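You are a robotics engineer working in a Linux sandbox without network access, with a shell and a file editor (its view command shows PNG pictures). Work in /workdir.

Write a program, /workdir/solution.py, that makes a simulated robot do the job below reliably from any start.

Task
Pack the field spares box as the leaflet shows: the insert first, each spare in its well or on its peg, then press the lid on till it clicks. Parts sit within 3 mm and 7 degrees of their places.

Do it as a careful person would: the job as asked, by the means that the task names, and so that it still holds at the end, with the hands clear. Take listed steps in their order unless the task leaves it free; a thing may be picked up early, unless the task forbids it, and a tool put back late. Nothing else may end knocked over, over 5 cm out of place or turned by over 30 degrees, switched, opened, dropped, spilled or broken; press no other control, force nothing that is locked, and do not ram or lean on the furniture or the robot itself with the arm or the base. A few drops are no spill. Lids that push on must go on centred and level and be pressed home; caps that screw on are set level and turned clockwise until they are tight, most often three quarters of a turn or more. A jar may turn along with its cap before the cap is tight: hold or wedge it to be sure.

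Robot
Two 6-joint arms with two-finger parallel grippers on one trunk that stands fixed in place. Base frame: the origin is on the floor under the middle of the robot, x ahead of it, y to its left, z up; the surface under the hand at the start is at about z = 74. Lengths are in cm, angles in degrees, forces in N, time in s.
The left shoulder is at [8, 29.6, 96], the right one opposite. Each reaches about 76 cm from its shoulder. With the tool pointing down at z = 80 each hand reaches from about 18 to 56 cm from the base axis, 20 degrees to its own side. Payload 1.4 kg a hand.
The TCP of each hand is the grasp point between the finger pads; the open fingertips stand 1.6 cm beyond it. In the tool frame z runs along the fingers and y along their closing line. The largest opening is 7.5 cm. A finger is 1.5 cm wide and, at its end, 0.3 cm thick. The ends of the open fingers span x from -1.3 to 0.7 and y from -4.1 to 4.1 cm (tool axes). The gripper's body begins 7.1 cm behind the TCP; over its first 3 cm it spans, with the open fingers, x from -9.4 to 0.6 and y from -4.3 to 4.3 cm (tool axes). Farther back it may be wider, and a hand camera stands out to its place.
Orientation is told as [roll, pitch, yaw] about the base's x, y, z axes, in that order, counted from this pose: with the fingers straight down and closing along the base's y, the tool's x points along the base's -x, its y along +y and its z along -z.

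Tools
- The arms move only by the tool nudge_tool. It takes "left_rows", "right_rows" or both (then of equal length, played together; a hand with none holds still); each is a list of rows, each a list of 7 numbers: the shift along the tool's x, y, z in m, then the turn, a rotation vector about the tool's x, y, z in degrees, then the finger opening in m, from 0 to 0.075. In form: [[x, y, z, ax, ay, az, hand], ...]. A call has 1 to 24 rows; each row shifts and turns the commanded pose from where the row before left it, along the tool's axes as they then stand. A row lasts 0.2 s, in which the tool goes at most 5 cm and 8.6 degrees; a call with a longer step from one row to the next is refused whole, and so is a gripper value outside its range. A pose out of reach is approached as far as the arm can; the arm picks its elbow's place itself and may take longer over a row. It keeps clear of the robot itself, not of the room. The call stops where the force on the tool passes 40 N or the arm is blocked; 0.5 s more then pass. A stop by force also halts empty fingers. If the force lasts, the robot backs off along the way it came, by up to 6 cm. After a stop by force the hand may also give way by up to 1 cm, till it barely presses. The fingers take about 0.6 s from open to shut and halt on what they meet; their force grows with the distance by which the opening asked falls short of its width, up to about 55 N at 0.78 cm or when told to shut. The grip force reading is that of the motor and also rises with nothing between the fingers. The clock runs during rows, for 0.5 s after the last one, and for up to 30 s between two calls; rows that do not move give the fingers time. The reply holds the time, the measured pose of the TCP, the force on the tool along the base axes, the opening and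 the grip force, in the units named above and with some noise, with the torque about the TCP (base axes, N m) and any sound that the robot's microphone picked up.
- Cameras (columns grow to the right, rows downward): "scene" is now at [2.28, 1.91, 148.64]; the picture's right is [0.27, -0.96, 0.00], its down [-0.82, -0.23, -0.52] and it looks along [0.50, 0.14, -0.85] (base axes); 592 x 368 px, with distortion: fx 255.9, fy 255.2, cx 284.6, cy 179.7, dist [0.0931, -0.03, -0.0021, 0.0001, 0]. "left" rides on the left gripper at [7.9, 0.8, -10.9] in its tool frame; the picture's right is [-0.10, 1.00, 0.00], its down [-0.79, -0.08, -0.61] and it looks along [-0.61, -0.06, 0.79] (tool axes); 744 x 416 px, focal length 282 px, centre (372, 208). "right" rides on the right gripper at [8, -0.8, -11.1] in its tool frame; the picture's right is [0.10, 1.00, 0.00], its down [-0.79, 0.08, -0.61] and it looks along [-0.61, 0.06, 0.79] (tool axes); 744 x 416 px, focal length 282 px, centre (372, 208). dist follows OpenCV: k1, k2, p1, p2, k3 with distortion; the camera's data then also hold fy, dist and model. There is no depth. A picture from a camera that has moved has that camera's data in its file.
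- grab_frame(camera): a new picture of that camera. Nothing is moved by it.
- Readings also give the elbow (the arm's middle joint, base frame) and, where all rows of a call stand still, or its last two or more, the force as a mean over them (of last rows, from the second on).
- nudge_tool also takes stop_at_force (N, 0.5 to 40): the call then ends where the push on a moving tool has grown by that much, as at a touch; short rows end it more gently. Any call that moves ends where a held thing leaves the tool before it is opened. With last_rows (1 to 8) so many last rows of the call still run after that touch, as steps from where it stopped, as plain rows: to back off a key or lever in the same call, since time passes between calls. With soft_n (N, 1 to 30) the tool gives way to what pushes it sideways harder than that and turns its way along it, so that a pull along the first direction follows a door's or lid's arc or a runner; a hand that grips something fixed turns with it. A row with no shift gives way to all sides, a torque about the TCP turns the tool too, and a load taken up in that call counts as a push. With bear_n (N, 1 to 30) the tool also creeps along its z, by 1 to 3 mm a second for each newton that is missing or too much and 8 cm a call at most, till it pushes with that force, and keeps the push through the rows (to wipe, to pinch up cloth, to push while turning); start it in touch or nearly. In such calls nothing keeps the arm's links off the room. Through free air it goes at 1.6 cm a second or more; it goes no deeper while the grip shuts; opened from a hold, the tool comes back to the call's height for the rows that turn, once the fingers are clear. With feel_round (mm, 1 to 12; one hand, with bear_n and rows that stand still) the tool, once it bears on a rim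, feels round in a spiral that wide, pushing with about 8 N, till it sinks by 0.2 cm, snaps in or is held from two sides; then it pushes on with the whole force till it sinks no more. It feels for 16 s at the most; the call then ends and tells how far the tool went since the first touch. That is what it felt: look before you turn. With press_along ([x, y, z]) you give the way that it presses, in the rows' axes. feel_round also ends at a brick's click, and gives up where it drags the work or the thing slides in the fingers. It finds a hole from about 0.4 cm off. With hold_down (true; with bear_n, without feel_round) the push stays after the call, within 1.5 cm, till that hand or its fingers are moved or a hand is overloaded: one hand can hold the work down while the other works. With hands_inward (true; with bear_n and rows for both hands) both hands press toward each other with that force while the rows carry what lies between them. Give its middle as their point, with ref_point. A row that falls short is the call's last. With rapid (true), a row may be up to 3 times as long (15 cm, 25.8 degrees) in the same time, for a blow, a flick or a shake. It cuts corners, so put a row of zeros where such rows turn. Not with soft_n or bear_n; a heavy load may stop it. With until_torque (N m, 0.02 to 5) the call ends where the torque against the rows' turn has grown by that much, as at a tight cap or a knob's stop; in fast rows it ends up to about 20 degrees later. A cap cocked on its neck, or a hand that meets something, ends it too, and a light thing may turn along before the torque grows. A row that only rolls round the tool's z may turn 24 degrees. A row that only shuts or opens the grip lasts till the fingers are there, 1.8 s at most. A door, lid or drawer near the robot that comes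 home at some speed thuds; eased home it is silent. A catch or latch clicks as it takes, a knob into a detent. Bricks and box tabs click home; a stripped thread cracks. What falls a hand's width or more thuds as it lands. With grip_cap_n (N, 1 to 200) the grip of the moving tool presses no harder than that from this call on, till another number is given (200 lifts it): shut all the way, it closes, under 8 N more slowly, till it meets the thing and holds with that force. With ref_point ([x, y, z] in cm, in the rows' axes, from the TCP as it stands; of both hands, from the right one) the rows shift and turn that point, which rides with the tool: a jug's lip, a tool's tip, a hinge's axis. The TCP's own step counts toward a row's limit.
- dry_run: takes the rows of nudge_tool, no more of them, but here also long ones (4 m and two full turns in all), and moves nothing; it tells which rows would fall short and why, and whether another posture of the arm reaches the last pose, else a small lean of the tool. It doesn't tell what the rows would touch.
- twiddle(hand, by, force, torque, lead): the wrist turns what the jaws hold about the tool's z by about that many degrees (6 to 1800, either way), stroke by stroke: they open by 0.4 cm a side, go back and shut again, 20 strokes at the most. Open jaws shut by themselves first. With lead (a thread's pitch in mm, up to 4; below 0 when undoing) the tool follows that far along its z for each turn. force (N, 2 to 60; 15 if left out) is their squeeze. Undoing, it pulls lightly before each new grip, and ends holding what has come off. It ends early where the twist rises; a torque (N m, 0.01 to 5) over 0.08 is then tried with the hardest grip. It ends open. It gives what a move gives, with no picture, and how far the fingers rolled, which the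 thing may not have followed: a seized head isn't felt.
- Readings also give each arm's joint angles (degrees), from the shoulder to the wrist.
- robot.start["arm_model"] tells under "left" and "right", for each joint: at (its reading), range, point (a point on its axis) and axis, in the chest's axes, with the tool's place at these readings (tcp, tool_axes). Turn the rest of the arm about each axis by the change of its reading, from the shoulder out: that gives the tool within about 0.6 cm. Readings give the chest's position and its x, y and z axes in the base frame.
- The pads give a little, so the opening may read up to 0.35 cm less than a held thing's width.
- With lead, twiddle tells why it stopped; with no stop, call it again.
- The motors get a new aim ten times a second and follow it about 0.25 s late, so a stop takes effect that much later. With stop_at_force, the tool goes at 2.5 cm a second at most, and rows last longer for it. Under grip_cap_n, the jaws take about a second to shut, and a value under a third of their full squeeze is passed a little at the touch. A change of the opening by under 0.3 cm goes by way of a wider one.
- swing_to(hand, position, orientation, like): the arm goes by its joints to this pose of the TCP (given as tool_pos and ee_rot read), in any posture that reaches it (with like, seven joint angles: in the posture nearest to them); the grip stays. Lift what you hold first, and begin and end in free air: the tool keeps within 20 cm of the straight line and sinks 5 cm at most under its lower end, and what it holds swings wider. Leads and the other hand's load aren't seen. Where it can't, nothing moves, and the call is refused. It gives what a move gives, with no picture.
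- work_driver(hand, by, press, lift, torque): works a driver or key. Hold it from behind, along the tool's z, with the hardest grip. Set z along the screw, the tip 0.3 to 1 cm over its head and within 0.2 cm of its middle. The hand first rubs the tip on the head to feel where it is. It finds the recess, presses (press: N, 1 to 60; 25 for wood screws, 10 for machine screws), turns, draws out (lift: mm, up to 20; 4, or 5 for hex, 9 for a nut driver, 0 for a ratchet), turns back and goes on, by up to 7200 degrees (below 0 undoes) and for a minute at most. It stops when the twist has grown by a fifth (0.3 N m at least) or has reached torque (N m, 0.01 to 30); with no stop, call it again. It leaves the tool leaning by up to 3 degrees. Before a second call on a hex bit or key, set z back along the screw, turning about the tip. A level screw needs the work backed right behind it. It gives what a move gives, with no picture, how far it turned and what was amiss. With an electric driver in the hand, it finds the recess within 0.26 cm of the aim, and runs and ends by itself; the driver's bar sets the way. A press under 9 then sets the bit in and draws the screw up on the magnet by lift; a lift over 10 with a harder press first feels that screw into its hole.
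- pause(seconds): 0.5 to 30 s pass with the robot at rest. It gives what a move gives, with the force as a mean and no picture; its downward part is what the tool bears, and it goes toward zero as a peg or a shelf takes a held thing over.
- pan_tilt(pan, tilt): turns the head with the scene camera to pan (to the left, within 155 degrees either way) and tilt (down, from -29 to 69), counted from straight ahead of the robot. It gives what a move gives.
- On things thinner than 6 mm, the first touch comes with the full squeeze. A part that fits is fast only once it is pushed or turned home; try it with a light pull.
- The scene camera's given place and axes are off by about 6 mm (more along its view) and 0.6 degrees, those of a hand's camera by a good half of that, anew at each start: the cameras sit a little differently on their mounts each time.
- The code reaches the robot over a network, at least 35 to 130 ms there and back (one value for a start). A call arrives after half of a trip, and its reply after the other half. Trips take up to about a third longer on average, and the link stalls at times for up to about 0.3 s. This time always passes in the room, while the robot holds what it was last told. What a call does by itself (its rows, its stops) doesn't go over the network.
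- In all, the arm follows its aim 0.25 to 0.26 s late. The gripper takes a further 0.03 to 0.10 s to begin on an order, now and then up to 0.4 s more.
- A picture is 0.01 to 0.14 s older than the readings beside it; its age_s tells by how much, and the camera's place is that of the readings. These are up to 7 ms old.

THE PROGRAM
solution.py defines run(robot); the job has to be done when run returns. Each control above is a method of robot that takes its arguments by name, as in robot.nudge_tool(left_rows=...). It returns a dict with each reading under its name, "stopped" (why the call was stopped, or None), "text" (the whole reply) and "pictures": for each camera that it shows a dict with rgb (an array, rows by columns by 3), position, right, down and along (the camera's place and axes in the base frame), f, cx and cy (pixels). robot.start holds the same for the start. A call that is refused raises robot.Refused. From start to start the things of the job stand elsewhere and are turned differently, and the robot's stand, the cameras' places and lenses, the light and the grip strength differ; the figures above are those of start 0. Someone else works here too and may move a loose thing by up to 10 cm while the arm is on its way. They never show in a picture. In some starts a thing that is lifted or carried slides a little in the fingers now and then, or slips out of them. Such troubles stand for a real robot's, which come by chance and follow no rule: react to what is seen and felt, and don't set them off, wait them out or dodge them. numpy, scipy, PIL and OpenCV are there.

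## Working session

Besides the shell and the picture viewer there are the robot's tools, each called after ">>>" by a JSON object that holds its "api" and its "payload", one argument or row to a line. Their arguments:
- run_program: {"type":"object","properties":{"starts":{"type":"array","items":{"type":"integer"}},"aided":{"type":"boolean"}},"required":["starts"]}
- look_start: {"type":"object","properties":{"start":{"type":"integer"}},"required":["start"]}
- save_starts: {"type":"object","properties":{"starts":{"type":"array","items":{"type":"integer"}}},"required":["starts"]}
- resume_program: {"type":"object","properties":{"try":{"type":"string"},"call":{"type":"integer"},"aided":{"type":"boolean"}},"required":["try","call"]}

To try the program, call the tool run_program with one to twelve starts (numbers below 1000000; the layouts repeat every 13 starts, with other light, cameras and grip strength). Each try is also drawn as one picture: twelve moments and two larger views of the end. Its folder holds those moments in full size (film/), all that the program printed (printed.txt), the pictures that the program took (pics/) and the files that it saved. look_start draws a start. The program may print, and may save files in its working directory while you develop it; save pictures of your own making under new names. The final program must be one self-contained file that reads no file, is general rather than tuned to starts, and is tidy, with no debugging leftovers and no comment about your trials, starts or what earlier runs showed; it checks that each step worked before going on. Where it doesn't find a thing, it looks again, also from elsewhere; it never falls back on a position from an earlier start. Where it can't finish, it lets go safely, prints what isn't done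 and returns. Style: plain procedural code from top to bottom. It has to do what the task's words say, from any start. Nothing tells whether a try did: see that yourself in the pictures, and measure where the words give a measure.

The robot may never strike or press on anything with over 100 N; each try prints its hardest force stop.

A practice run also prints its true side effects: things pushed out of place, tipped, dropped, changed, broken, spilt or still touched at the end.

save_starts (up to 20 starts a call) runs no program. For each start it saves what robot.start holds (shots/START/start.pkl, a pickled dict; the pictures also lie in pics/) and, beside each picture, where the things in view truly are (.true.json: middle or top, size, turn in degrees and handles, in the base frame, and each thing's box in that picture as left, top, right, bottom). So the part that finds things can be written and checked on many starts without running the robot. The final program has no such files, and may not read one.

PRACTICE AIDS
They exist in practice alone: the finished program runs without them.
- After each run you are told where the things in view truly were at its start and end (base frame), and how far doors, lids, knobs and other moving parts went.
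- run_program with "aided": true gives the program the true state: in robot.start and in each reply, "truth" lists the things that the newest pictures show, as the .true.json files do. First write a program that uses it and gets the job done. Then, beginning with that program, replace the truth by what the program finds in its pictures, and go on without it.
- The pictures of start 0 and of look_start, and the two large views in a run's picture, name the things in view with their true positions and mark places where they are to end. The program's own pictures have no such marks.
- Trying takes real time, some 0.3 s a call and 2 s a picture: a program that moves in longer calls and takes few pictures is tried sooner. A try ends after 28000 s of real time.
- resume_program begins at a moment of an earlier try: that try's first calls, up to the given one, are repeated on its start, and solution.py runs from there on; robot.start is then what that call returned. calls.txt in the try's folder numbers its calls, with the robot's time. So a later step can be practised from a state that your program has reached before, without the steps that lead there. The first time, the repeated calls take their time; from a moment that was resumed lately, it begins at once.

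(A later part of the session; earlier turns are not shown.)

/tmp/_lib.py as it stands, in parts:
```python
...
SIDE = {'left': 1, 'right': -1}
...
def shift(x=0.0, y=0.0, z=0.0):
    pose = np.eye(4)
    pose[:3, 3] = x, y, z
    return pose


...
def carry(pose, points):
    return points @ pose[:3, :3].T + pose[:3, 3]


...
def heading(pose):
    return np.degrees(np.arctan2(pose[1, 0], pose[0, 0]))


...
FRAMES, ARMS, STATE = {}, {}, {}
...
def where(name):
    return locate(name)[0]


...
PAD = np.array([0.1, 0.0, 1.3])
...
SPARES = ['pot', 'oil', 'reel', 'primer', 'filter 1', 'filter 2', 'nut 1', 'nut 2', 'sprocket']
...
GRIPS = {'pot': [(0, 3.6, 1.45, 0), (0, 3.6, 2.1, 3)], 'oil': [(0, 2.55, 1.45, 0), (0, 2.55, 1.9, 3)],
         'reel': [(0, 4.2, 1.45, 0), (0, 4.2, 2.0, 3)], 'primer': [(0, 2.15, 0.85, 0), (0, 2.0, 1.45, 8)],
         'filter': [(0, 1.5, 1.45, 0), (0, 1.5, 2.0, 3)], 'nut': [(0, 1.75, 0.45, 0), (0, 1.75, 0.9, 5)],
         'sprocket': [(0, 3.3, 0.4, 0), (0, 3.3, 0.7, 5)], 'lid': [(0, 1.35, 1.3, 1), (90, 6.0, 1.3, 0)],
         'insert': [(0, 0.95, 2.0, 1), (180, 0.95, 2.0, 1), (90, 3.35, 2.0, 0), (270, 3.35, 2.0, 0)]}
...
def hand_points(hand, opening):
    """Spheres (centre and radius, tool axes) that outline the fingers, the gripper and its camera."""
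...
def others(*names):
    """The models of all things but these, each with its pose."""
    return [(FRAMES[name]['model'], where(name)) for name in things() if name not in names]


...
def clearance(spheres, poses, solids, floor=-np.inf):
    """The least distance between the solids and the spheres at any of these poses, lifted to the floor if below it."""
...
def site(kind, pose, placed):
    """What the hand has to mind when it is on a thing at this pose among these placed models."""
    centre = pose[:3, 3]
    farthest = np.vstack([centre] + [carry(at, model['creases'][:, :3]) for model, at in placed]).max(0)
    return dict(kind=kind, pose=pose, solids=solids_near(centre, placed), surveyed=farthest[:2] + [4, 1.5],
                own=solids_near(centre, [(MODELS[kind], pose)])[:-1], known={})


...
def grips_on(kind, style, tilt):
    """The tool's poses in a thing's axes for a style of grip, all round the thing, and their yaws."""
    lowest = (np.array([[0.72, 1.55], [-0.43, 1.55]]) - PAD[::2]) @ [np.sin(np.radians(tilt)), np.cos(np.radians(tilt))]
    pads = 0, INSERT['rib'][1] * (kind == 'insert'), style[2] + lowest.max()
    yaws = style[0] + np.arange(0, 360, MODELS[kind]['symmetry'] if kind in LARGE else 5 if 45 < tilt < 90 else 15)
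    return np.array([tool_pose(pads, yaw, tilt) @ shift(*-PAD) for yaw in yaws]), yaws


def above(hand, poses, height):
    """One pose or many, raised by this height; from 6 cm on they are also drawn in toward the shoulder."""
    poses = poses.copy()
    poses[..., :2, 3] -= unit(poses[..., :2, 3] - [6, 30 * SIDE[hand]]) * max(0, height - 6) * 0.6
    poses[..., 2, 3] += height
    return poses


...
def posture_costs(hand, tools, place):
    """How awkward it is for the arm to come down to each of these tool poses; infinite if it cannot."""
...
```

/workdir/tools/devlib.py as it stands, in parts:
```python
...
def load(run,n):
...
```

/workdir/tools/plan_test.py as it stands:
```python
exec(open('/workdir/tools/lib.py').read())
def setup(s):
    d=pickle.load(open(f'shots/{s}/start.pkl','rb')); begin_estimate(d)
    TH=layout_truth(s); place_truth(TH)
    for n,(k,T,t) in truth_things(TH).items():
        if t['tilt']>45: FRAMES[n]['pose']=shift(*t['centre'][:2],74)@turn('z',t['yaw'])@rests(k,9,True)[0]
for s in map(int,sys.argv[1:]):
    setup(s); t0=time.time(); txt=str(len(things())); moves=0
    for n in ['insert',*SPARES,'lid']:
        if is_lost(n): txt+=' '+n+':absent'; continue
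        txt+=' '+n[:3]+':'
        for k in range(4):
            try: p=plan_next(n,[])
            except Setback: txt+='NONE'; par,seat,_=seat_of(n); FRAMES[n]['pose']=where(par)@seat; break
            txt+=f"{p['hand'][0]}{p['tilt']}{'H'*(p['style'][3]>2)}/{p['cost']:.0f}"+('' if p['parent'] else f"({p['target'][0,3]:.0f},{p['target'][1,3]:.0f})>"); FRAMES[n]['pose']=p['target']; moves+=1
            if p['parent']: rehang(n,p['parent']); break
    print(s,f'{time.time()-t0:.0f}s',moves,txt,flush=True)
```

```bash
cd /workdir; export OMP_NUM_THREADS=1 OPENBLAS_NUM_THREADS=1; cat > /tmp/t7.py <<'EOF'
exec(open('/workdir/tools/plan_test.py').read().split('for s in map')[0])
setup(1)
name='nut 2'; FRAMES['insert']['pose']=where('box')@shift(z=.4)
pl=site('nut',where(name),others(name,*SPARES[:7]))
for hand in SIDE:
 for style in GRIPS['nut']:
  for tilt in (51,53,55,57,59):
    G,Y=grips_on('nut',style,tilt); T=pl['pose']@G; C=posture_costs(hand,T,pl); o=[]
    for tool,c,y in zip(T,C,Y):
        y=(y+heading(pl['pose'])+180)%360-180
        if c<99 and y>-18:
            sp=hand_points(hand,2.75); floor=carry(tool,PAD)[2]+.2
            cs=np.array([clearance(s[None],[tool],pl['solids']) for s in sp]); 
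            o.append(f"{y:.0f}:p{c:.0f} c{cs.min():.2f}@{sp[cs.argmin(),:3]}"+str(np.array([clearance(sp,[above(hand,tool,h)],pl['solids'],floor) for h in(0,1.2,3)])))
    if o: print(hand,style[2],tilt,*o,sep='\n   ')
EOF
python3 /tmp/t7.py | head -90; python3 - <<'EOF'
import pickle,numpy as np
L=pickle.load(open('/workdir/tools/layouts.pkl','rb'))
for s in range(13):
    d=[(min(np.hypot(t['centre'][0]-6,t['centre'][1]-y) for y in(30,-30)),t['name'][-6:],t['centre'][:2]) for t in L[s] if t['size'][0]<5 and t['centre'][1]<40]
    print(s,[(round(a,1),b,c) for a,b,c in sorted(d)[-2:]])
EOF
```

```text
left
   0.45
   51
   -15:p51 c-0.01@[  9.    0.8 -12.2][-0.01 -0.01 -0.01]
left
   0.45
   53
   -15:p9 c-0.02@[  9.    0.8 -12.2][-0.02 -0.02 -0.02]
   -10:p14 c0.07@[ 0.2  3.9 -7.6][0.07 0.66 1.35]
   -5:p57 c0.02@[  8.    0.8 -11. ][0.02 0.79 1.51]
left
   0.45
   55
   -15:p5 c-0.18@[ 0.2  3.9 -7.6][-0.18 -0.02 -0.02]
   -10:p6 c0.02@[ 0.2  3.9 -7.6][0.02 0.52 1.3 ]
   -5:p10 c0.02@[  8.    0.8 -11. ][0.02 0.28 1.4 ]
   0:p41 c-0.92@[  8.    0.8 -11. ][-0.92  0.28  1.29]
left
   0.45
   57
   -15:p3 c-0.41@[ 0.2  3.9 -7.6][-0.41 -0.02 -0.02]
   -10:p4 c-0.22@[  8.    0.8 -11. ][-0.09  0.49  1.29]
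   -5:p5 c-0.22@[  8.    0.8 -11. ][-0.09  0.02  1.3 ]
   0:p10 c-1.25@[  8.    0.8 -11. ][-1.25 -0.22  1.11]
left
   0.45
   59
   -15:p2 c-0.77@[  9.    0.8 -12.2][-0.52 -0.02 -0.02]
   -10:p3 c-0.77@[  9.    0.8 -12.2][-0.09  0.43  1.28]
   -5:p3 c-0.77@[  9.    0.8 -12.2][-0.09  0.02  1.03]
   0:p5 c-1.25@[  8.    0.8 -11. ][-1.25 -0.77  0.93]
   5:p13 c-1.17@[  9.    0.8 -12.2][-0.77 -0.73  1.03]
left
   0.9
   51
   -15:p48 c-0.01@[  9.    0.8 -12.2][-0.01 -0.01 -0.01]
left
   0.9
   53
   -15:p9 c-0.02@[  9.    0.8 -12.2][-0.02 -0.02 -0.02]
   -10:p14 c0.52@[ 0.2  3.9 -7.6][0.52 1.02 1.35]
   -5:p52 c0.04@[  8.    0.8 -11. ][0.04 0.91 1.92]
left
   0.9
   55
   -15:p5 c-0.02@[  9.    0.8 -12.2][-0.02 -0.02 -0.02]
   -10:p6 c0.27@[ 0.2  3.9 -7.6][0.27 0.8  1.35]
   -5:p10 c0.02@[  8.    0.8 -11. ][0.02 0.73 1.74]
   0:p37 c-0.47@[  8.    0.8 -11. ][-0.47  0.73  1.73]
left
   0.9
   57
   -15:p3 c-0.02@[  9.    0.8 -12.2][-0.02 -0.02 -0.02]
   -10:p4 c0.03@[ 0.2  3.9 -7.6][0.03 0.58 1.34]
   -5:p5 c0.02@[  8.    0.8 -11. ][0.02 0.23 1.56]
   0:p10 c-0.97@[  8.    0.8 -11. ][-0.84  0.23  1.56]
   5:p87 c-0.77@[  8.    0.8 -11. ][-0.77  0.23  1.4 ]
left
   0.9
   59
   -15:p2 c-0.32@[  9.    0.8 -12.2][-0.24 -0.02 -0.02]
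   -10:p3 c-0.32@[  9.    0.8 -12.2][0.01 0.56 1.32]
   -5:p3 c-0.32@[  9.    0.8 -12.2][0.02 0.02 1.37]
   0:p5 c-1.25@[  8.    0.8 -11. ][-0.84 -0.32  1.37]
   5:p13 c-0.77@[  8.    0.8 -11. ][-0.77 -0.32  1.32]
right
   0.45
   59
   20:p25 c-1.17@[  9.   -0.8 -12.2][-0.49  0.03  1.82]
   25:p18 c-1.17@[  9.   -0.8 -12.2][-0.49  0.03  1.83]
   30:p19 c-1.17@[  9.   -0.8 -12.2][-0.49  0.03  1.83]
   35:p31 c-1.17@[  9.   -0.8 -12.2][-0.49  0.03  1.83]
right
   0.9
   59
   15:p86 c-0.72@[  9.   -0.8 -12.2][-0.04  0.48  1.63]
   20:p23 c-0.72@[  9.   -0.8 -12.2][-0.04  0.48  1.92]
   25:p17 c-0.72@[  9.   -0.8 -12.2][-0.04  0.48  1.9 ]
   30:p17 c-0.72@[  9.   -0.8 -12.2][-0.04  0.48  2.14]
   35:p27 c-0.72@[  9.   -0.8 -12.2][-0.04  0.48  2.14]Traceback (most recent call last):
  File "<stdin>", line 4, in <module>
KeyError: 'size'
```

```bash
cd /workdir && wc -l src/* && cat src/h_plan.py
```

```text
  118 src/a_geometry.py
  237 src/b_models.py
  154 src/c_filter.py
  217 src/d_vision.py
   98 src/e_seeing.py
  131 src/f_finding.py
  255 src/g_motion.py
  246 src/h_plan.py
  265 src/j_handle.py
  185 src/k_job.py
 1906 total


# ---------------------------------------------------------------- choosing grips
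# A grip is told by its yaw and tilt in the thing's axes. A spare that lies on its side is
# stood up by a steep tilt, or is first gripped from above (tilt 90) and laid down elsewhere.

TILTS = (0, 8, -8, 16, 24, 30, 36, 42, 47, 51, 53, 55, 57, 59, 61, -36, -40, -44, 90)
# Styles of grip: yaw, width, height of the fingertips above the thing's foot, and cost.
# The higher grips keep the hand's camera off the table at the end of the arm's reach.
GRIPS = {'pot': [(0, 3.6, 1.45, 0), (0, 3.6, 2.1, 3)], 'oil': [(0, 2.55, 1.45, 0), (0, 2.55, 1.9, 3)],
         'reel': [(0, 4.2, 1.45, 0), (0, 4.2, 2.0, 3)], 'primer': [(0, 2.15, 0.85, 0), (0, 2.0, 1.45, 8)],
         'filter': [(0, 1.5, 1.45, 0), (0, 1.5, 2.0, 3)], 'nut': [(0, 1.75, 0.45, 0), (0, 1.75, 0.9, 5)],
         'sprocket': [(0, 3.3, 0.4, 0), (0, 3.3, 0.7, 5)], 'lid': [(0, 1.35, 1.3, 1), (90, 6.0, 1.3, 0)],
         'insert': [(0, 0.95, 2.0, 1), (180, 0.95, 2.0, 1), (90, 3.35, 2.0, 0), (270, 3.35, 2.0, 0)]}
RELEASE = 0.7
TRUNK_FRONT = 23
# The primer is held by its hard base, so it is let go this far above the floor of its well.
DROP = {'primer': 0.55}


@functools.lru_cache(maxsize=None)
def hand_points(hand, opening):
    """Spheres (centre and radius, tool axes) that outline the fingers, the gripper and its camera."""
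    depths = np.r_[np.arange(1.55, -3, -0.35), np.arange(-3.3, -7.2, -0.75)]
    _, back, front, thick = (np.interp(-depths, -np.array(FINGER)[:, 0], column) for column in np.array(FINGER).T)
    points = [[x, side * (opening / 2 + y), z, 0]
              for z, x0, x1, y1 in zip(depths, back, front, thick) for side in (1, -1)
              for x, y in [(x0, 0), (x1, 0)] + [(x, y1) for x in np.linspace(x0, x1, int((x1 - x0) / 0.8) + 2)]]
    points += [[x, y * half, z, 0.5] for x in np.linspace(-8.9, 0.2, 7) for y in np.linspace(-1, 1, 6)
               for z, half in ((-7.6, 3.9), (-9.6, 3.9), (-11.5, 5))]
    camera = [[x, 0.8 * SIDE[hand], z, radius] for x, z, radius in ((8, -11, 1.4), (9, -12.2, 1.2), (5, -13, 1.4))]
    return np.array(points + camera + [[-4.4, 0, -15, 5]])


def others(*names):
    """The models of all things but these, each with its pose."""
    return [(FRAMES[name]['model'], where(name)) for name in things() if name not in names]


def solids_near(centre, placed):
    """The solids (planes in the room's axes) of these placed models near a point, and last the table."""
    solids = []
    for model, pose in placed:
        normals = model['planes'][..., :3] @ pose[:3, :3].T
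        planes = np.tile([0.0, 0.0, 0.0, -99.0], (len(normals), 16, 1))
        planes[:, :normals.shape[1]] = np.dstack([normals, model['planes'][..., 3] - normals @ pose[:3, 3]])
        solids.append(planes[(planes @ np.r_[centre, 1]).max(1) < 18])
    return np.vstack(solids + [np.tile([0.0, 0.0, 1.0, -TABLE], (1, 16, 1))]).astype(np.float32)


def clearance(spheres, poses, solids, floor=-np.inf):
    """The least distance between the solids and the spheres at any of these poses, lifted to the floor if below it."""
    centres = np.vstack([carry(pose, spheres[:, :3]) for pose in poses])
    radii = np.tile(spheres[:, 3], len(poses))
    centres[:, 2] = np.maximum(centres[:, 2], floor)
    low = centres[:, 2] - radii < TRAVEL_HEIGHT - 1
    points = np.c_[centres[low], np.ones(low.sum())].astype(np.float32)
    distances = np.tensordot(solids, points, (2, 1)).max(1).min(0, initial=9)
    return (distances - radii[low]).min(initial=9)


def site(kind, pose, placed):
    """What the hand has to mind when it is on a thing at this pose among these placed models."""
    centre = pose[:3, 3]
    farthest = np.vstack([centre] + [carry(at, model['creases'][:, :3]) for model, at in placed]).max(0)
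    return dict(kind=kind, pose=pose, solids=solids_near(centre, placed), surveyed=farthest[:2] + [4, 1.5],
                own=solids_near(centre, [(MODELS[kind], pose)])[:-1], known={})


@functools.lru_cache(maxsize=None)
def grips_on(kind, style, tilt):
    """The tool's poses in a thing's axes for a style of grip, all round the thing, and their yaws."""
    lowest = (np.array([[0.72, 1.55], [-0.43, 1.55]]) - PAD[::2]) @ [np.sin(np.radians(tilt)), np.cos(np.radians(tilt))]
    pads = 0, INSERT['rib'][1] * (kind == 'insert'), style[2] + lowest.max()
    yaws = style[0] + np.arange(0, 360, MODELS[kind]['symmetry'] if kind in LARGE else 5 if 45 < tilt < 90 else 15)
    return np.array([tool_pose(pads, yaw, tilt) @ shift(*-PAD) for yaw in yaws]), yaws


def above(hand, poses, height):
    """One pose or many, raised by this height; from 6 cm on they are also drawn in toward the shoulder."""
    poses = poses.copy()
    poses[..., :2, 3] -= unit(poses[..., :2, 3] - [6, 30 * SIDE[hand]]) * max(0, height - 6) * 0.6
    poses[..., 2, 3] += height
    return poses


def overhead(hand, tool, pose):
    """The tool pose from which the hand comes down on a thing at this pose."""
    return above(hand, tool, TRAVEL_HEIGHT + 0.3 - pose[2, 3])


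def posture_costs(hand, tools, place):
    """How awkward it is for the arm to come down to each of these tool poses; infinite if it cannot."""
    poses = np.array([tools, above(hand, tools, 3), overhead(hand, tools, place['pose'])])
    angles, off_trunk = angles_for(hand, poses), poses[-1, :, 0] @ np.r_[WRIST, 1] - TRUNK_FRONT
    room = room_to_limits(angles).min(0)
    straightness = (64 / (angles[0, :, 2] - np.degrees(FOREARM_BEND))) ** 2 - 1
    costs = 2 * (1 - room / 14).clip(0) ** 2 + (angles[0, :, 5] / 110) ** 2 + straightness.clip(0) + (4 - off_trunk).clip(0)
    level = (tools[:, 2, 2] < -0.45) & (np.abs(tools[:, 2, 1]) < (0.5 if place['kind'] in LARGE else 0.14))
    return np.where((room > 2.5) & (off_trunk > 0) & level, costs, np.inf)


def crowding_cost(hand, tool, openings, place):
    """How closely the hand passes other things on its way down to this tool pose; infinite if blocked."""
    spheres = hand_points(hand, openings[0])
    if any(clearance(spheres, [tool], place[solids]) < 0.05 for solids in ('solids', 'own')):
        return np.inf
    floor = carry(tool, PAD)[2] + 0.2
    gap = min(clearance(spheres, [above(hand, tool, height) for height in (0, 1.2, 3)], place['solids'], floor),
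              clearance(hand_points(hand, openings[1]), [tool], place['solids'], floor))
    centres = carry(tool, spheres[:, :3])
    unknown = (centres[:, :2] + spheres[:, 3:] - place['surveyed'])[centres[:, 2] - spheres[:, 3] < TABLE + 13]
    return np.inf if gap < -0.05 else 9 * max(0, 1 - gap / 0.8) ** 2 + unknown.max(initial=0)


def best_approach(place, hand, style, tilt, spare):
    """The cheapest way to have the hand on a thing with this much opening to spare: cost and grip."""
    kind, key, width = place['kind'], (hand, style, tilt, spare), style[1]
    if key not in place['known']:
        (grips, yaws), best = grips_on(kind, style, tilt), (np.inf, None)
        costs = posture_costs(hand, place['pose'] @ grips, place)
        if kind == 'nut' and spare != RELEASE:
            costs += (((yaws + 30) % 60 - 30) / 15) ** 2
        for k in np.argsort(costs):
            if costs[k] + 0.2 < best[0]:
                cost = costs[k] + crowding_cost(hand, place['pose'] @ grips[k], (min(OPEN, width + spare), width), place)
                best = min(best, (cost, grips[k]), key=lambda option: option[0])
        place['known'][key] = best
    return place['known'][key]


def leaning_cost(tilt, fine):
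    """Fine work wants an upright tool."""
    return (max(tilt, -2 * tilt) / 18) ** 2 if fine else (tilt / 45) ** 2


def plan_move(source, target, fine, failed=(), limit=np.inf):
    """The best hand and grip to carry a thing from one site to another, at a cost below the limit.
    Ways that have failed cost more."""
    best = dict(cost=np.inf)
    for style, tilt, hand, spare in itertools.product(GRIPS[source['kind']], TILTS, SIDE, (2.2, 1.0)):
        cost = style[3] + leaning_cost(tilt, fine) + 3 * failed.count((hand, tilt)) + (spare < 2)
        ends = [(source, hand, style, tilt, spare), (target, hand, style, tilt, RELEASE)]
        for end in ends[::-1] if fine else ends:
            cost += best_approach(*end)[0] if cost < limit else 0
        if cost < limit:
            (_, pick), (_, place), limit = best_approach(*ends[0]), best_approach(*ends[1]), cost
            best = dict(cost=cost, hand=hand, tilt=tilt, style=style, width=style[1], opening=min(OPEN, style[1] + spare),
                        pick=pick, source=source['pose'], target=target['pose'] @ place @ inverse(pick))
    return best


def free_sites(name, lying=False):
    """Free places on the table in front of the robot where a thing could be put down, the roomiest first."""
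    kind, placed = FRAMES[name]['kind'], others(name)
    model, found = MODELS[kind], []
    outline = np.c_[model['creases'][:, :3], np.zeros(len(model['creases']))]
    turns = range(0, 360, 45) if lying or name in LARGE else [0]
    for spot, yaw in itertools.product(grid((38, 0), (10, 20), 5), turns):
        pose = shift(*spot, TABLE) @ turn('z', yaw) @ rests(kind, 9, lying)[0]
        if is_free(kind, pose) and not any(covers(other, spot, 2) for other in LARGE if other != name):
            gap = clearance(outline, [pose], solids_near(pose[:3, 3], placed)[:-1])
            if gap > 2 and yaw < (model['symmetry'] or 360) + 360 * lying:
                found.append((min(gap, 7) - np.linalg.norm(spot - [39, 0]) / 8, pose))
    return [site(kind, pose, placed) for _, pose in sorted(found, key=lambda entry: -entry[0])[:24]]


def plan_by_way_of_table(name, source, target, failed, limit):
    """The first leg of a way that puts the thing down in between to take it anew, with the cost of all legs."""
    best = dict(cost=np.inf)
    for count, stop in enumerate(free_sites(name)):
        first = plan_move(source, stop, False, failed, limit - 3)
        if first['cost'] < np.inf:
            cost = first['cost'] + 3 + plan_move(stop, target, True, (), limit - 3 - first['cost'])['cost']
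            if cost < limit:
                best, limit = dict(first, cost=cost), cost
        if count > limit:
            break
    return best


def plan_turning_over(name, source, failed):
    """A move that lays a fallen spare down where it can be stood up."""
    upright = free_sites(name)[:6]
    for stop in free_sites(name, lying=True):
        first = plan_move(source, stop, False, failed)
        if first['cost'] < np.inf and min(plan_move(stop, last, False)['cost'] for last in upright) < 12:
            return first
    return dict(cost=np.inf)


def seat_of(name):
    """The frame that a thing belongs in, its foot's pose when let go there, and how deep it is then in."""
    if name == 'insert':
        return 'box', shift(z=INSERT['foot']), BOX['height'] - INSERT['foot']
    if name == 'lid':
        return 'box', shift(z=BOX['height'] - LID['plug']), LID['plug']
    kind, x, y, _ = SEATS[SPARES.index(name)]
    foot, mouth = (INSERT['top'], INSERT['peg']) if kind in ON_PEG else (INSERT['well'] + DROP.get(kind, 0), INSERT['top'])
    return 'insert', shift(x, y, foot), mouth - foot


def packing_cost(insert_pose):
    """How awkward it will be to reach all the seats of an insert at this pose."""
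    placed, total = [(MODELS['box'], where('box')), (MODELS['insert'], insert_pose)], 0
    for name in SPARES:
        seat = site(kind_of(name), insert_pose @ seat_of(name)[1], placed)
        best = 40
        for tilt, hand in itertools.product(TILTS, SIDE):
            if leaning_cost(tilt, True) < best:
                best = min(best, leaning_cost(tilt, True) + best_approach(seat, hand, GRIPS[seat['kind']][0], tilt, RELEASE)[0])
        placed.append((MODELS[seat['kind']], seat['pose']))
        total += best
    return total


def plan_next(name, failed):
    """The next move that brings a thing toward its seat. Its goal is given in the frame it will rest in."""
    kind, (parent, seat, _) = FRAMES[name]['kind'], seat_of(name)
    source, ways = site(kind, where(name), others(name)), []
    for yaw in (0, 180) if name == 'insert' else [0]:
        target = site(kind, where(parent) @ seat @ turn('z', yaw), others(name))
        later = packing_cost(target['pose']) if name == 'insert' else 0
        direct = plan_move(source, target, True, failed)
        ways.append((direct['cost'] + later, direct, parent))
        if direct['cost'] > 8:
            detour = plan_by_way_of_table(name, source, target, failed, direct['cost'])
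            ways.append((detour['cost'] + later, detour, None))
    cost, plan, parent = min(ways, key=lambda way: way[0])
    if cost == np.inf and lean(source['pose']) > 45:
        plan, parent = plan_turning_over(name, source, failed), None
    if plan['cost'] == np.inf:
        raise Setback('no hand can get at it')
    return dict(plan, parent=parent, goal=inverse(where(parent)) @ plan['target'])


def plan_putting_aside(name, plan):
    """The plan for a thing that is already in the hand, changed so that it ends on a free place."""
    kind, ways = FRAMES[name]['kind'], []
    stops = free_sites(name)[:10] + free_sites(name, lying=True)[:10 * (plan['tilt'] == 90)]
    back = site(kind, plan['source'], others(name))
    for rank, stop in enumerate([back] + stops if name in LARGE and is_free(kind, back['pose']) else stops + [back]):
        cost, place = best_approach(stop, plan['hand'], plan['style'], plan['tilt'], RELEASE)
        if cost < np.inf:
            ways.append((cost + rank / 2, stop['pose'] @ place @ inverse(plan['pick'])))
    return dict(plan, parent=None, goal=min(ways, key=lambda way: way[0])[1] if ways else plan['source'])
```

```bash
cd /workdir && cat tools/plan_test.py && cat /tmp/t7.py && cat tools/mk.sh && cat /tmp/ed.py
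```

```text
exec(open('/workdir/tools/lib.py').read())
def setup(s):
    d=pickle.load(open(f'shots/{s}/start.pkl','rb')); begin_estimate(d)
    TH=layout_truth(s); place_truth(TH)
    for n,(k,T,t) in truth_things(TH).items():
        if t['tilt']>45: FRAMES[n]['pose']=shift(*t['centre'][:2],74)@turn('z',t['yaw'])@rests(k,9,True)[0]
for s in map(int,sys.argv[1:]):
    setup(s); t0=time.time(); txt=str(len(things())); moves=0
    for n in ['insert',*SPARES,'lid']:
        if is_lost(n): txt+=' '+n+':absent'; continue
        txt+=' '+n[:3]+':'
        for k in range(4):
            try: p=plan_next(n,[])
            except Setback: txt+='NONE'; par,seat,_=seat_of(n); FRAMES[n]['pose']=where(par)@seat; break
            txt+=f"{p['hand'][0]}{p['tilt']}{'H'*(p['style'][3]>2)}/{p['cost']:.0f}"+('' if p['parent'] else f"({p['target'][0,3]:.0f},{p['target'][1,3]:.0f})>"); FRAMES[n]['pose']=p['target']; moves+=1
            if p['parent']: rehang(n,p['parent']); break
    print(s,f'{time.time()-t0:.0f}s',moves,txt,flush=True)
exec(open('/workdir/tools/plan_test.py').read().split('for s in map')[0])
setup(1)
name='nut 2'; FRAMES['insert']['pose']=where('box')@shift(z=.4)
pl=site('nut',where(name),others(name,*SPARES[:7]))
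for hand in SIDE:
 for style in GRIPS['nut']:
  for tilt in (51,53,55,57,59):
    G,Y=grips_on('nut',style,tilt); T=pl['pose']@G; C=posture_costs(hand,T,pl); o=[]
    for tool,c,y in zip(T,C,Y):
        y=(y+heading(pl['pose'])+180)%360-180
        if c<99 and y>-18:
            sp=hand_points(hand,2.75); floor=carry(tool,PAD)[2]+.2
            cs=np.array([clearance(s[None],[tool],pl['solids']) for s in sp]); 
            o.append(f"{y:.0f}:p{c:.0f} c{cs.min():.2f}@{sp[cs.argmin(),:3]}"+str(np.array([clearance(sp,[above(hand,tool,h)],pl['solids'],floor) for h in(0,1.2,3)])))
    if o: print(hand,style[2],tilt,*o,sep='\n   ')
#!/bin/bash
# mk.sh [extra files...]: builds solution.py from src plus development files
cd /workdir; cat src/[a-z]_*.py "$@" > solution.py; python3 -c "import ast;ast.parse(open('solution.py').read())" && wc -l solution.py
def sub(f,a,b):
    f='/workdir/src/'+f if '/' not in f else f
    s=open(f).read(); assert s.count(a)==1,(f,a,s.count(a)); open(f,'w').write(s.replace(a,b))
def between(f,a,b,new):
    f='/workdir/src/'+f if '/' not in f else f
    s=open(f).read(); assert s.count(a)==1,(f,a,s.count(a)); i=s.index(a); j=s.index(b,i+1) if b else len(s); open(f,'w').write(s[:i]+new+s[j:])
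```

```bash
cd /workdir && cat src/g_motion.py
```

```text
# ---------------------------------------------------------------- moving the soft arms
# A joint sticks until its command leads it by some degrees, so every command
# leads by what that joint last needed in that direction, plus its give under a load.

LEAD = np.array([[-0.7, -1.7, -1.4, -1.4, -1.25, -1.1], [0.7, 1.5, 0.7, 1.5, 1.25, 1.1]])
STIFFNESS = np.radians([8000, 8000, 8000, 1000, 1000, 1000])
JITTER_SHARE = np.array([0, 0.5, 1, 0.5, 0, 0])
HOLDING_URGE = np.array([0.55, 0.3, 0.3, 0.3, 0.4, 0.4])
SMALLEST_MOVE = np.array([0.04, 0.08, 0.06, 0.1, 0.1, 0.1])
TRAVEL_HEIGHT = TABLE + 9
SHOULDER = 1


class Setback(Exception):
    """A step did not work. The job goes on from what the robot then holds and sees."""


def link_angles(hand):
    """The joint readings corrected for the play and give of the gears."""
    arm = ARMS[hand]
    return arm['joints'] + arm['effect'][:, 10:] @ arm['errors'][10:]


def angles_for(hand, poses):
    """The link angles at which the tool truly has these poses."""
    arm = ARMS[hand]
    angles = joints_for(hand, inverse(FRAMES[hand + ' foot']['pose']) @ poses @ inverse(FRAMES[hand]['pose']))
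    typical = next((row for row in angles.reshape(-1, 6) if np.isfinite(row).all()), arm['joints'])
    return angles - joint_errors(hand, typical, np.zeros(6)) @ arm['errors']


def pose_at(hand, angles):
    """The tool's true pose at these link angles."""
    true = angles + joint_errors(hand, angles, np.zeros(6)) @ ARMS[hand]['errors']
    return FRAMES[hand + ' foot']['pose'] @ arm_chain(hand, true)[0] @ FRAMES[hand]['pose']


def room_to_limits(angles):
    """Degrees left to the nearest joint limit or to a straight elbow; negative when out of reach."""
    room = np.minimum(angles - JOINT_LOW, JOINT_HIGH - angles)
    room[..., 2] = np.minimum(room[..., 2], angles[..., 2] - np.degrees(FOREARM_BEND) - 3)
    return np.nan_to_num(room.min(-1), nan=-99)


def within_limits(commands):
    low = JOINT_LOW + 0.5
    low[2] = np.degrees(FOREARM_BEND) + 3
    return np.clip(commands, low, JOINT_HIGH - 0.5)


def take_reply(reply):
    for hand, arm in ARMS.items():
        note_joints(hand, read_joints(reply, hand))
        arm['width'] = reply[hand + '_grip_width']
        FRAMES[hand]['model'] = gripper_model(arm['width'])
    STATE['reply'] = reply
    STATE['clicks'] += sum(sound in reply['text'].lower() for sound in ('click', 'snap'))


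def friction_band(hand, angles):
    """The middle and half the width of the range of leads within which the joints stick at these angles.
    The jitter of the motors' aim narrows it as the elbow straightens."""
    arm = ARMS[hand]
    tool, axes, points = arm_chain(hand, angles)
    give = np.einsum('ij,ij->i', axes, np.cross(carry(tool, PAD) - points, [0, 0, -arm['load']])) / STIFFNESS
    jitter = 0.3 / np.sin(max(np.radians(angles[2]) - FOREARM_BEND, 0.1) / 2) - 0.45
    return arm['lead'].mean(0) - give, np.maximum(np.ptp(arm['lead'], axis=0) / 2 - jitter * JITTER_SHARE, 0.2)


def learn_leads(hand, ways):
    """Joints that have just slipped, each in this way (1, -1, or 0 if not), trail by the lead that they need."""
    arm, now = ARMS[hand], link_angles(hand)
    middle, half = friction_band(hand, now)
    surplus = np.clip(arm['command'] - now - middle - ways * half, -0.8, 0.8) * (half > 0.4)
    arm['lead'] = np.clip(arm['lead'] + surplus * np.abs(ways) * (0.2 + 0.1 * np.outer([-1, 1], ways)), LEAD - 1.2, LEAD + 1.2)


def restate_command(robot, hand, command=None):
    """Sets the command outright, as rows add up their errors and a stop leaves it unknown. By default the arm stays put."""
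    arm = ARMS[hand]
    if command is None:
        command, arm['urge'] = link_angles(hand) + friction_band(hand, arm['joints'])[0], np.zeros(6)
    arm['command'] = within_limits(command)
    pose = arm_chain(hand, arm['command'])[0]
    take_reply(robot.swing_to(hand=hand, position=pose[:3, 3].tolist(), like=list(STATE['reply'][hand + '_joint angles']),
                              orientation=Rotation.from_matrix((pose @ DOWN)[:3, :3]).as_euler('xyz', True).tolist()))


def send(robot, hand, commands, **options):
    """Plays joint commands, one to a row. It is a setback if the robot stops or its load slips out."""
    arm = ARMS[hand]
    rows, last = [], arm_chain(hand, arm['command'])[0]
    for command in within_limits(commands):
        pose = arm_chain(hand, command)[0]
        step = as_step(inverse(last) @ pose)
        pieces = int(max(np.linalg.norm(step[:3]) / 4.9, np.degrees(np.linalg.norm(step[3:])) / 8.5)) + 1
        for k in range(pieces):
            moved = as_pose(step * k / pieces)[:3, :3].T @ step[:3] / pieces
            rows.append([*(moved / 100).tolist(), *np.degrees(step[3:] / pieces).tolist(), arm['opening'] / 100])
        last, arm['command'] = pose, command
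    for first in range(0, len(rows), 24):
        reply = robot.nudge_tool(**{hand + '_rows': rows[first:first + 24]}, **options)
        trouble = reply['stopped'] or ('out of reach' in reply['text'] and 'a pose was out of reach')
        if trouble:
            arm.update(command=read_joints(reply, hand), load=max(arm['load'], 0))
        take_reply(reply)
        if trouble or (held_by(hand) and arm['opening'] == 0 and arm['width'] < 0.4):
            restate_command(robot, hand)
            raise Setback(trouble or 'it slipped out of the fingers')


def drive(robot, hand, path, free=True):
    """Leads the links along a path of angles; in free air it learns how far each joint trails."""
    arm, start = ARMS[hand], link_angles(hand)
    steps = np.diff(np.r_[[start], path], axis=0)
    ways = np.clip(steps / (0.3 * np.abs(steps).mean(0) + 0.02), -1, 1)
    middles, halves = np.transpose([friction_band(hand, angles) for angles in path], (1, 0, 2))
    leads = middles + ways * halves
    arm['urge'] = 0.7 * ways[-1]
    send(robot, hand, np.r_[[start + leads[0]], path + leads])
    if free:
        learn_leads(hand, np.trunc(ways[-1]) * ((link_angles(hand) - start) * ways[-1] > 1))


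def inch(robot, hand, goal, coarseness=1):
    """One small step toward link angles: a joint that is off is led harder each time until it slips,
    and is eased once it is there."""
    arm, now = ARMS[hand], link_angles(hand)
    error, (middle, half) = goal - now, friction_band(hand, now)
    off = np.abs(error) > SMALLEST_MOVE * coarseness
    harder = np.abs(arm['urge']) + 0.07 * coarseness + 0.4 * np.minimum(np.abs(error), 0.8) / half
    urge = np.sign(error) * np.where(error * arm['urge'] > 0, np.clip(harder, 0.65, 1 + 1.3 / half), 0.65)
    urge = np.where(off, urge, np.where(arm['urge'] < 0, -1, 1) * HOLDING_URGE)
    changed, arm['urge'] = off | (urge != arm['urge']), urge
    send(robot, hand, [np.where(changed, now + off * error + middle + urge * half, arm['command'])])
    learn_leads(hand, np.sign(error) * (off & ((link_angles(hand) - now) * np.sign(error) > 0.2)))


def bear(robot, hand, load):
    """Commands the joints to stay where they are under a load (N, downward). A load below zero presses down."""
    arm, now = ARMS[hand], link_angles(hand)
    arm.update(load=load, urge=np.zeros(6))
    send(robot, hand, np.linspace(arm['command'], now + friction_band(hand, now)[0], 4)[1:])


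def grip(robot, hand, opening, force=200):
    arm = ARMS[hand]
    arm['opening'] = float(np.clip(opening, 0, OPEN))
    send(robot, hand, [arm['command']] * 2, grip_cap_n=force)


def line_to(hand, goal, step):
    """Link angles along the straight way from the tool's pose to the goal."""
    start = where(hand)
    way = as_step(inverse(start) @ goal)
    count = int(max(np.linalg.norm(way[:3]), np.degrees(np.linalg.norm(way[3:])) / 2.5) / step) + 1
    path = angles_for(hand, np.array([start @ as_pose(way * (k + 1) / count) for k in range(count)]))
    path += np.linspace(1, 0, count + 1)[1:, None] * (link_angles(hand) - angles_for(hand, start))
    if not np.isfinite(path).all():
        raise Setback('a pose was out of reach')
    return path


def glide(robot, hand, goal, step=1.0, free=True):
    drive(robot, hand, line_to(hand, goal, step), free)


def angles_to_put(hand, point, pose, wrist_slack):
    """Link angles for a tool pose. Wrist joints that are nearly right stay put; the others keep a point of the tool true."""
    now, angles = link_angles(hand), line_to(hand, pose, 9)[-1]
    angles[3:] = np.where(np.abs(angles - now) < wrist_slack, now, angles)[3:]
    for _ in range(3):
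        here = carry(pose_at(hand, angles), point)
        _, axes, points = arm_chain(hand, angles)
        slope = np.radians(np.cross(axes[:3], here - points[:3]).T)
        angles[:3] += np.linalg.solve(slope.T @ slope + 1e-4 * np.eye(3), slope.T @ (carry(pose, point) - here))
    return angles


def settle(robot, hand, goal, tolerance, wrist_slack=2):
    """Brings the pads to their place in a tool pose by small steps."""
    for _ in range(10):
        angles = angles_to_put(hand, PAD, goal, wrist_slack)
        near = np.linalg.norm(carry(goal, PAD) - carry(where(hand), PAD)) < tolerance
        if near and np.abs(angles - link_angles(hand))[3:].max() < wrist_slack:
            return
        inch(robot, hand, angles, tolerance / 0.08)


def lowest_point(hand, pose):
    spheres = hand_points(hand, OPEN)
    heights = [(carry(pose, spheres[:, :3])[:, 2] - spheres[:, 3]).min()]
    for name in held_by(hand):
        heights.append(carry(pose @ FRAMES[name]['pose'], FRAMES[name]['model']['creases'][:, :3])[:, 2].min())
    return min(heights)


def raised(hand, pose, height):
    """The pose raised by a height, and drawn in toward the shoulder as far as the arm's reach calls for."""
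    outward = unit(pose[:2, 3] - [6, 30 * SIDE[hand]])
    options = [shift(*-outward * pull, height) @ pose for pull in (0, 1, 2, 4, 7)]
    return next((option for option in options if room_to_limits(angles_for(hand, option)) > 2.5), pose)


def rise(robot, hand):
    """Takes the hand and its load straight up until they are truly above everything on the table."""
    for attempt in range(6):
        lack = TRAVEL_HEIGHT - lowest_point(hand, where(hand))
        if lack < 0.7:
            return
        glide(robot, hand, raised(hand, where(hand), min(lack + 0.3 + 0.3 * attempt, 4.5)), 1.2)
    if lack > 2:
        raise Setback('the hand could not rise')


def travel(robot, hand, goal):
    """Goes by the joints to a pose above the things, keeping the hand and its load above them."""
    rise(robot, hand)
    start, end = link_angles(hand), angles_for(hand, goal)
    if room_to_limits(end) < 0:
        raise Setback('a pose was out of reach')
    speed = np.array([4, 5, 6, 7, 7, 7]) * (0.8 if held_by(hand) else 1)
    count = int((np.abs(end - start) / speed).max() * 1.3) + 2
    share = np.linspace(0, 1, count + 1)[1:]
    share = (share + (1 - np.cos(np.pi * share)) / 2) / 2
    path = start + share[:, None] * (end - start)
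    for k in range(count - 1):
        pose = pose_at(hand, path[k])
        lack = TRAVEL_HEIGHT + 1 - lowest_point(hand, pose)
        if lack > 0:
            path[k] = angles_for(hand, raised(hand, pose, lack))
    drive(robot, hand, path)
    restate_command(robot, hand, ARMS[hand]['command'])


def park(robot, hand):
    pose = tool_pose((22, 48 * SIDE[hand], 96), 25 * SIDE[hand], 5)
    if np.linalg.norm(where(hand)[:3, 3] - pose[:3, 3]) > 5:
        travel(robot, hand, pose)


def make_way(robot, hand):
    """Parks the other hand."""
    park(robot, 'right' if hand == 'left' else 'left')


def begin_motion(robot):
    STATE['clicks'] = 0
    for arm in ARMS.values():
        arm.update(lead=LEAD.copy(), load=0, urge=np.zeros(6), opening=OPEN)
    take_reply(robot.start)
    for hand in ARMS:
        restate_command(robot, hand)
```

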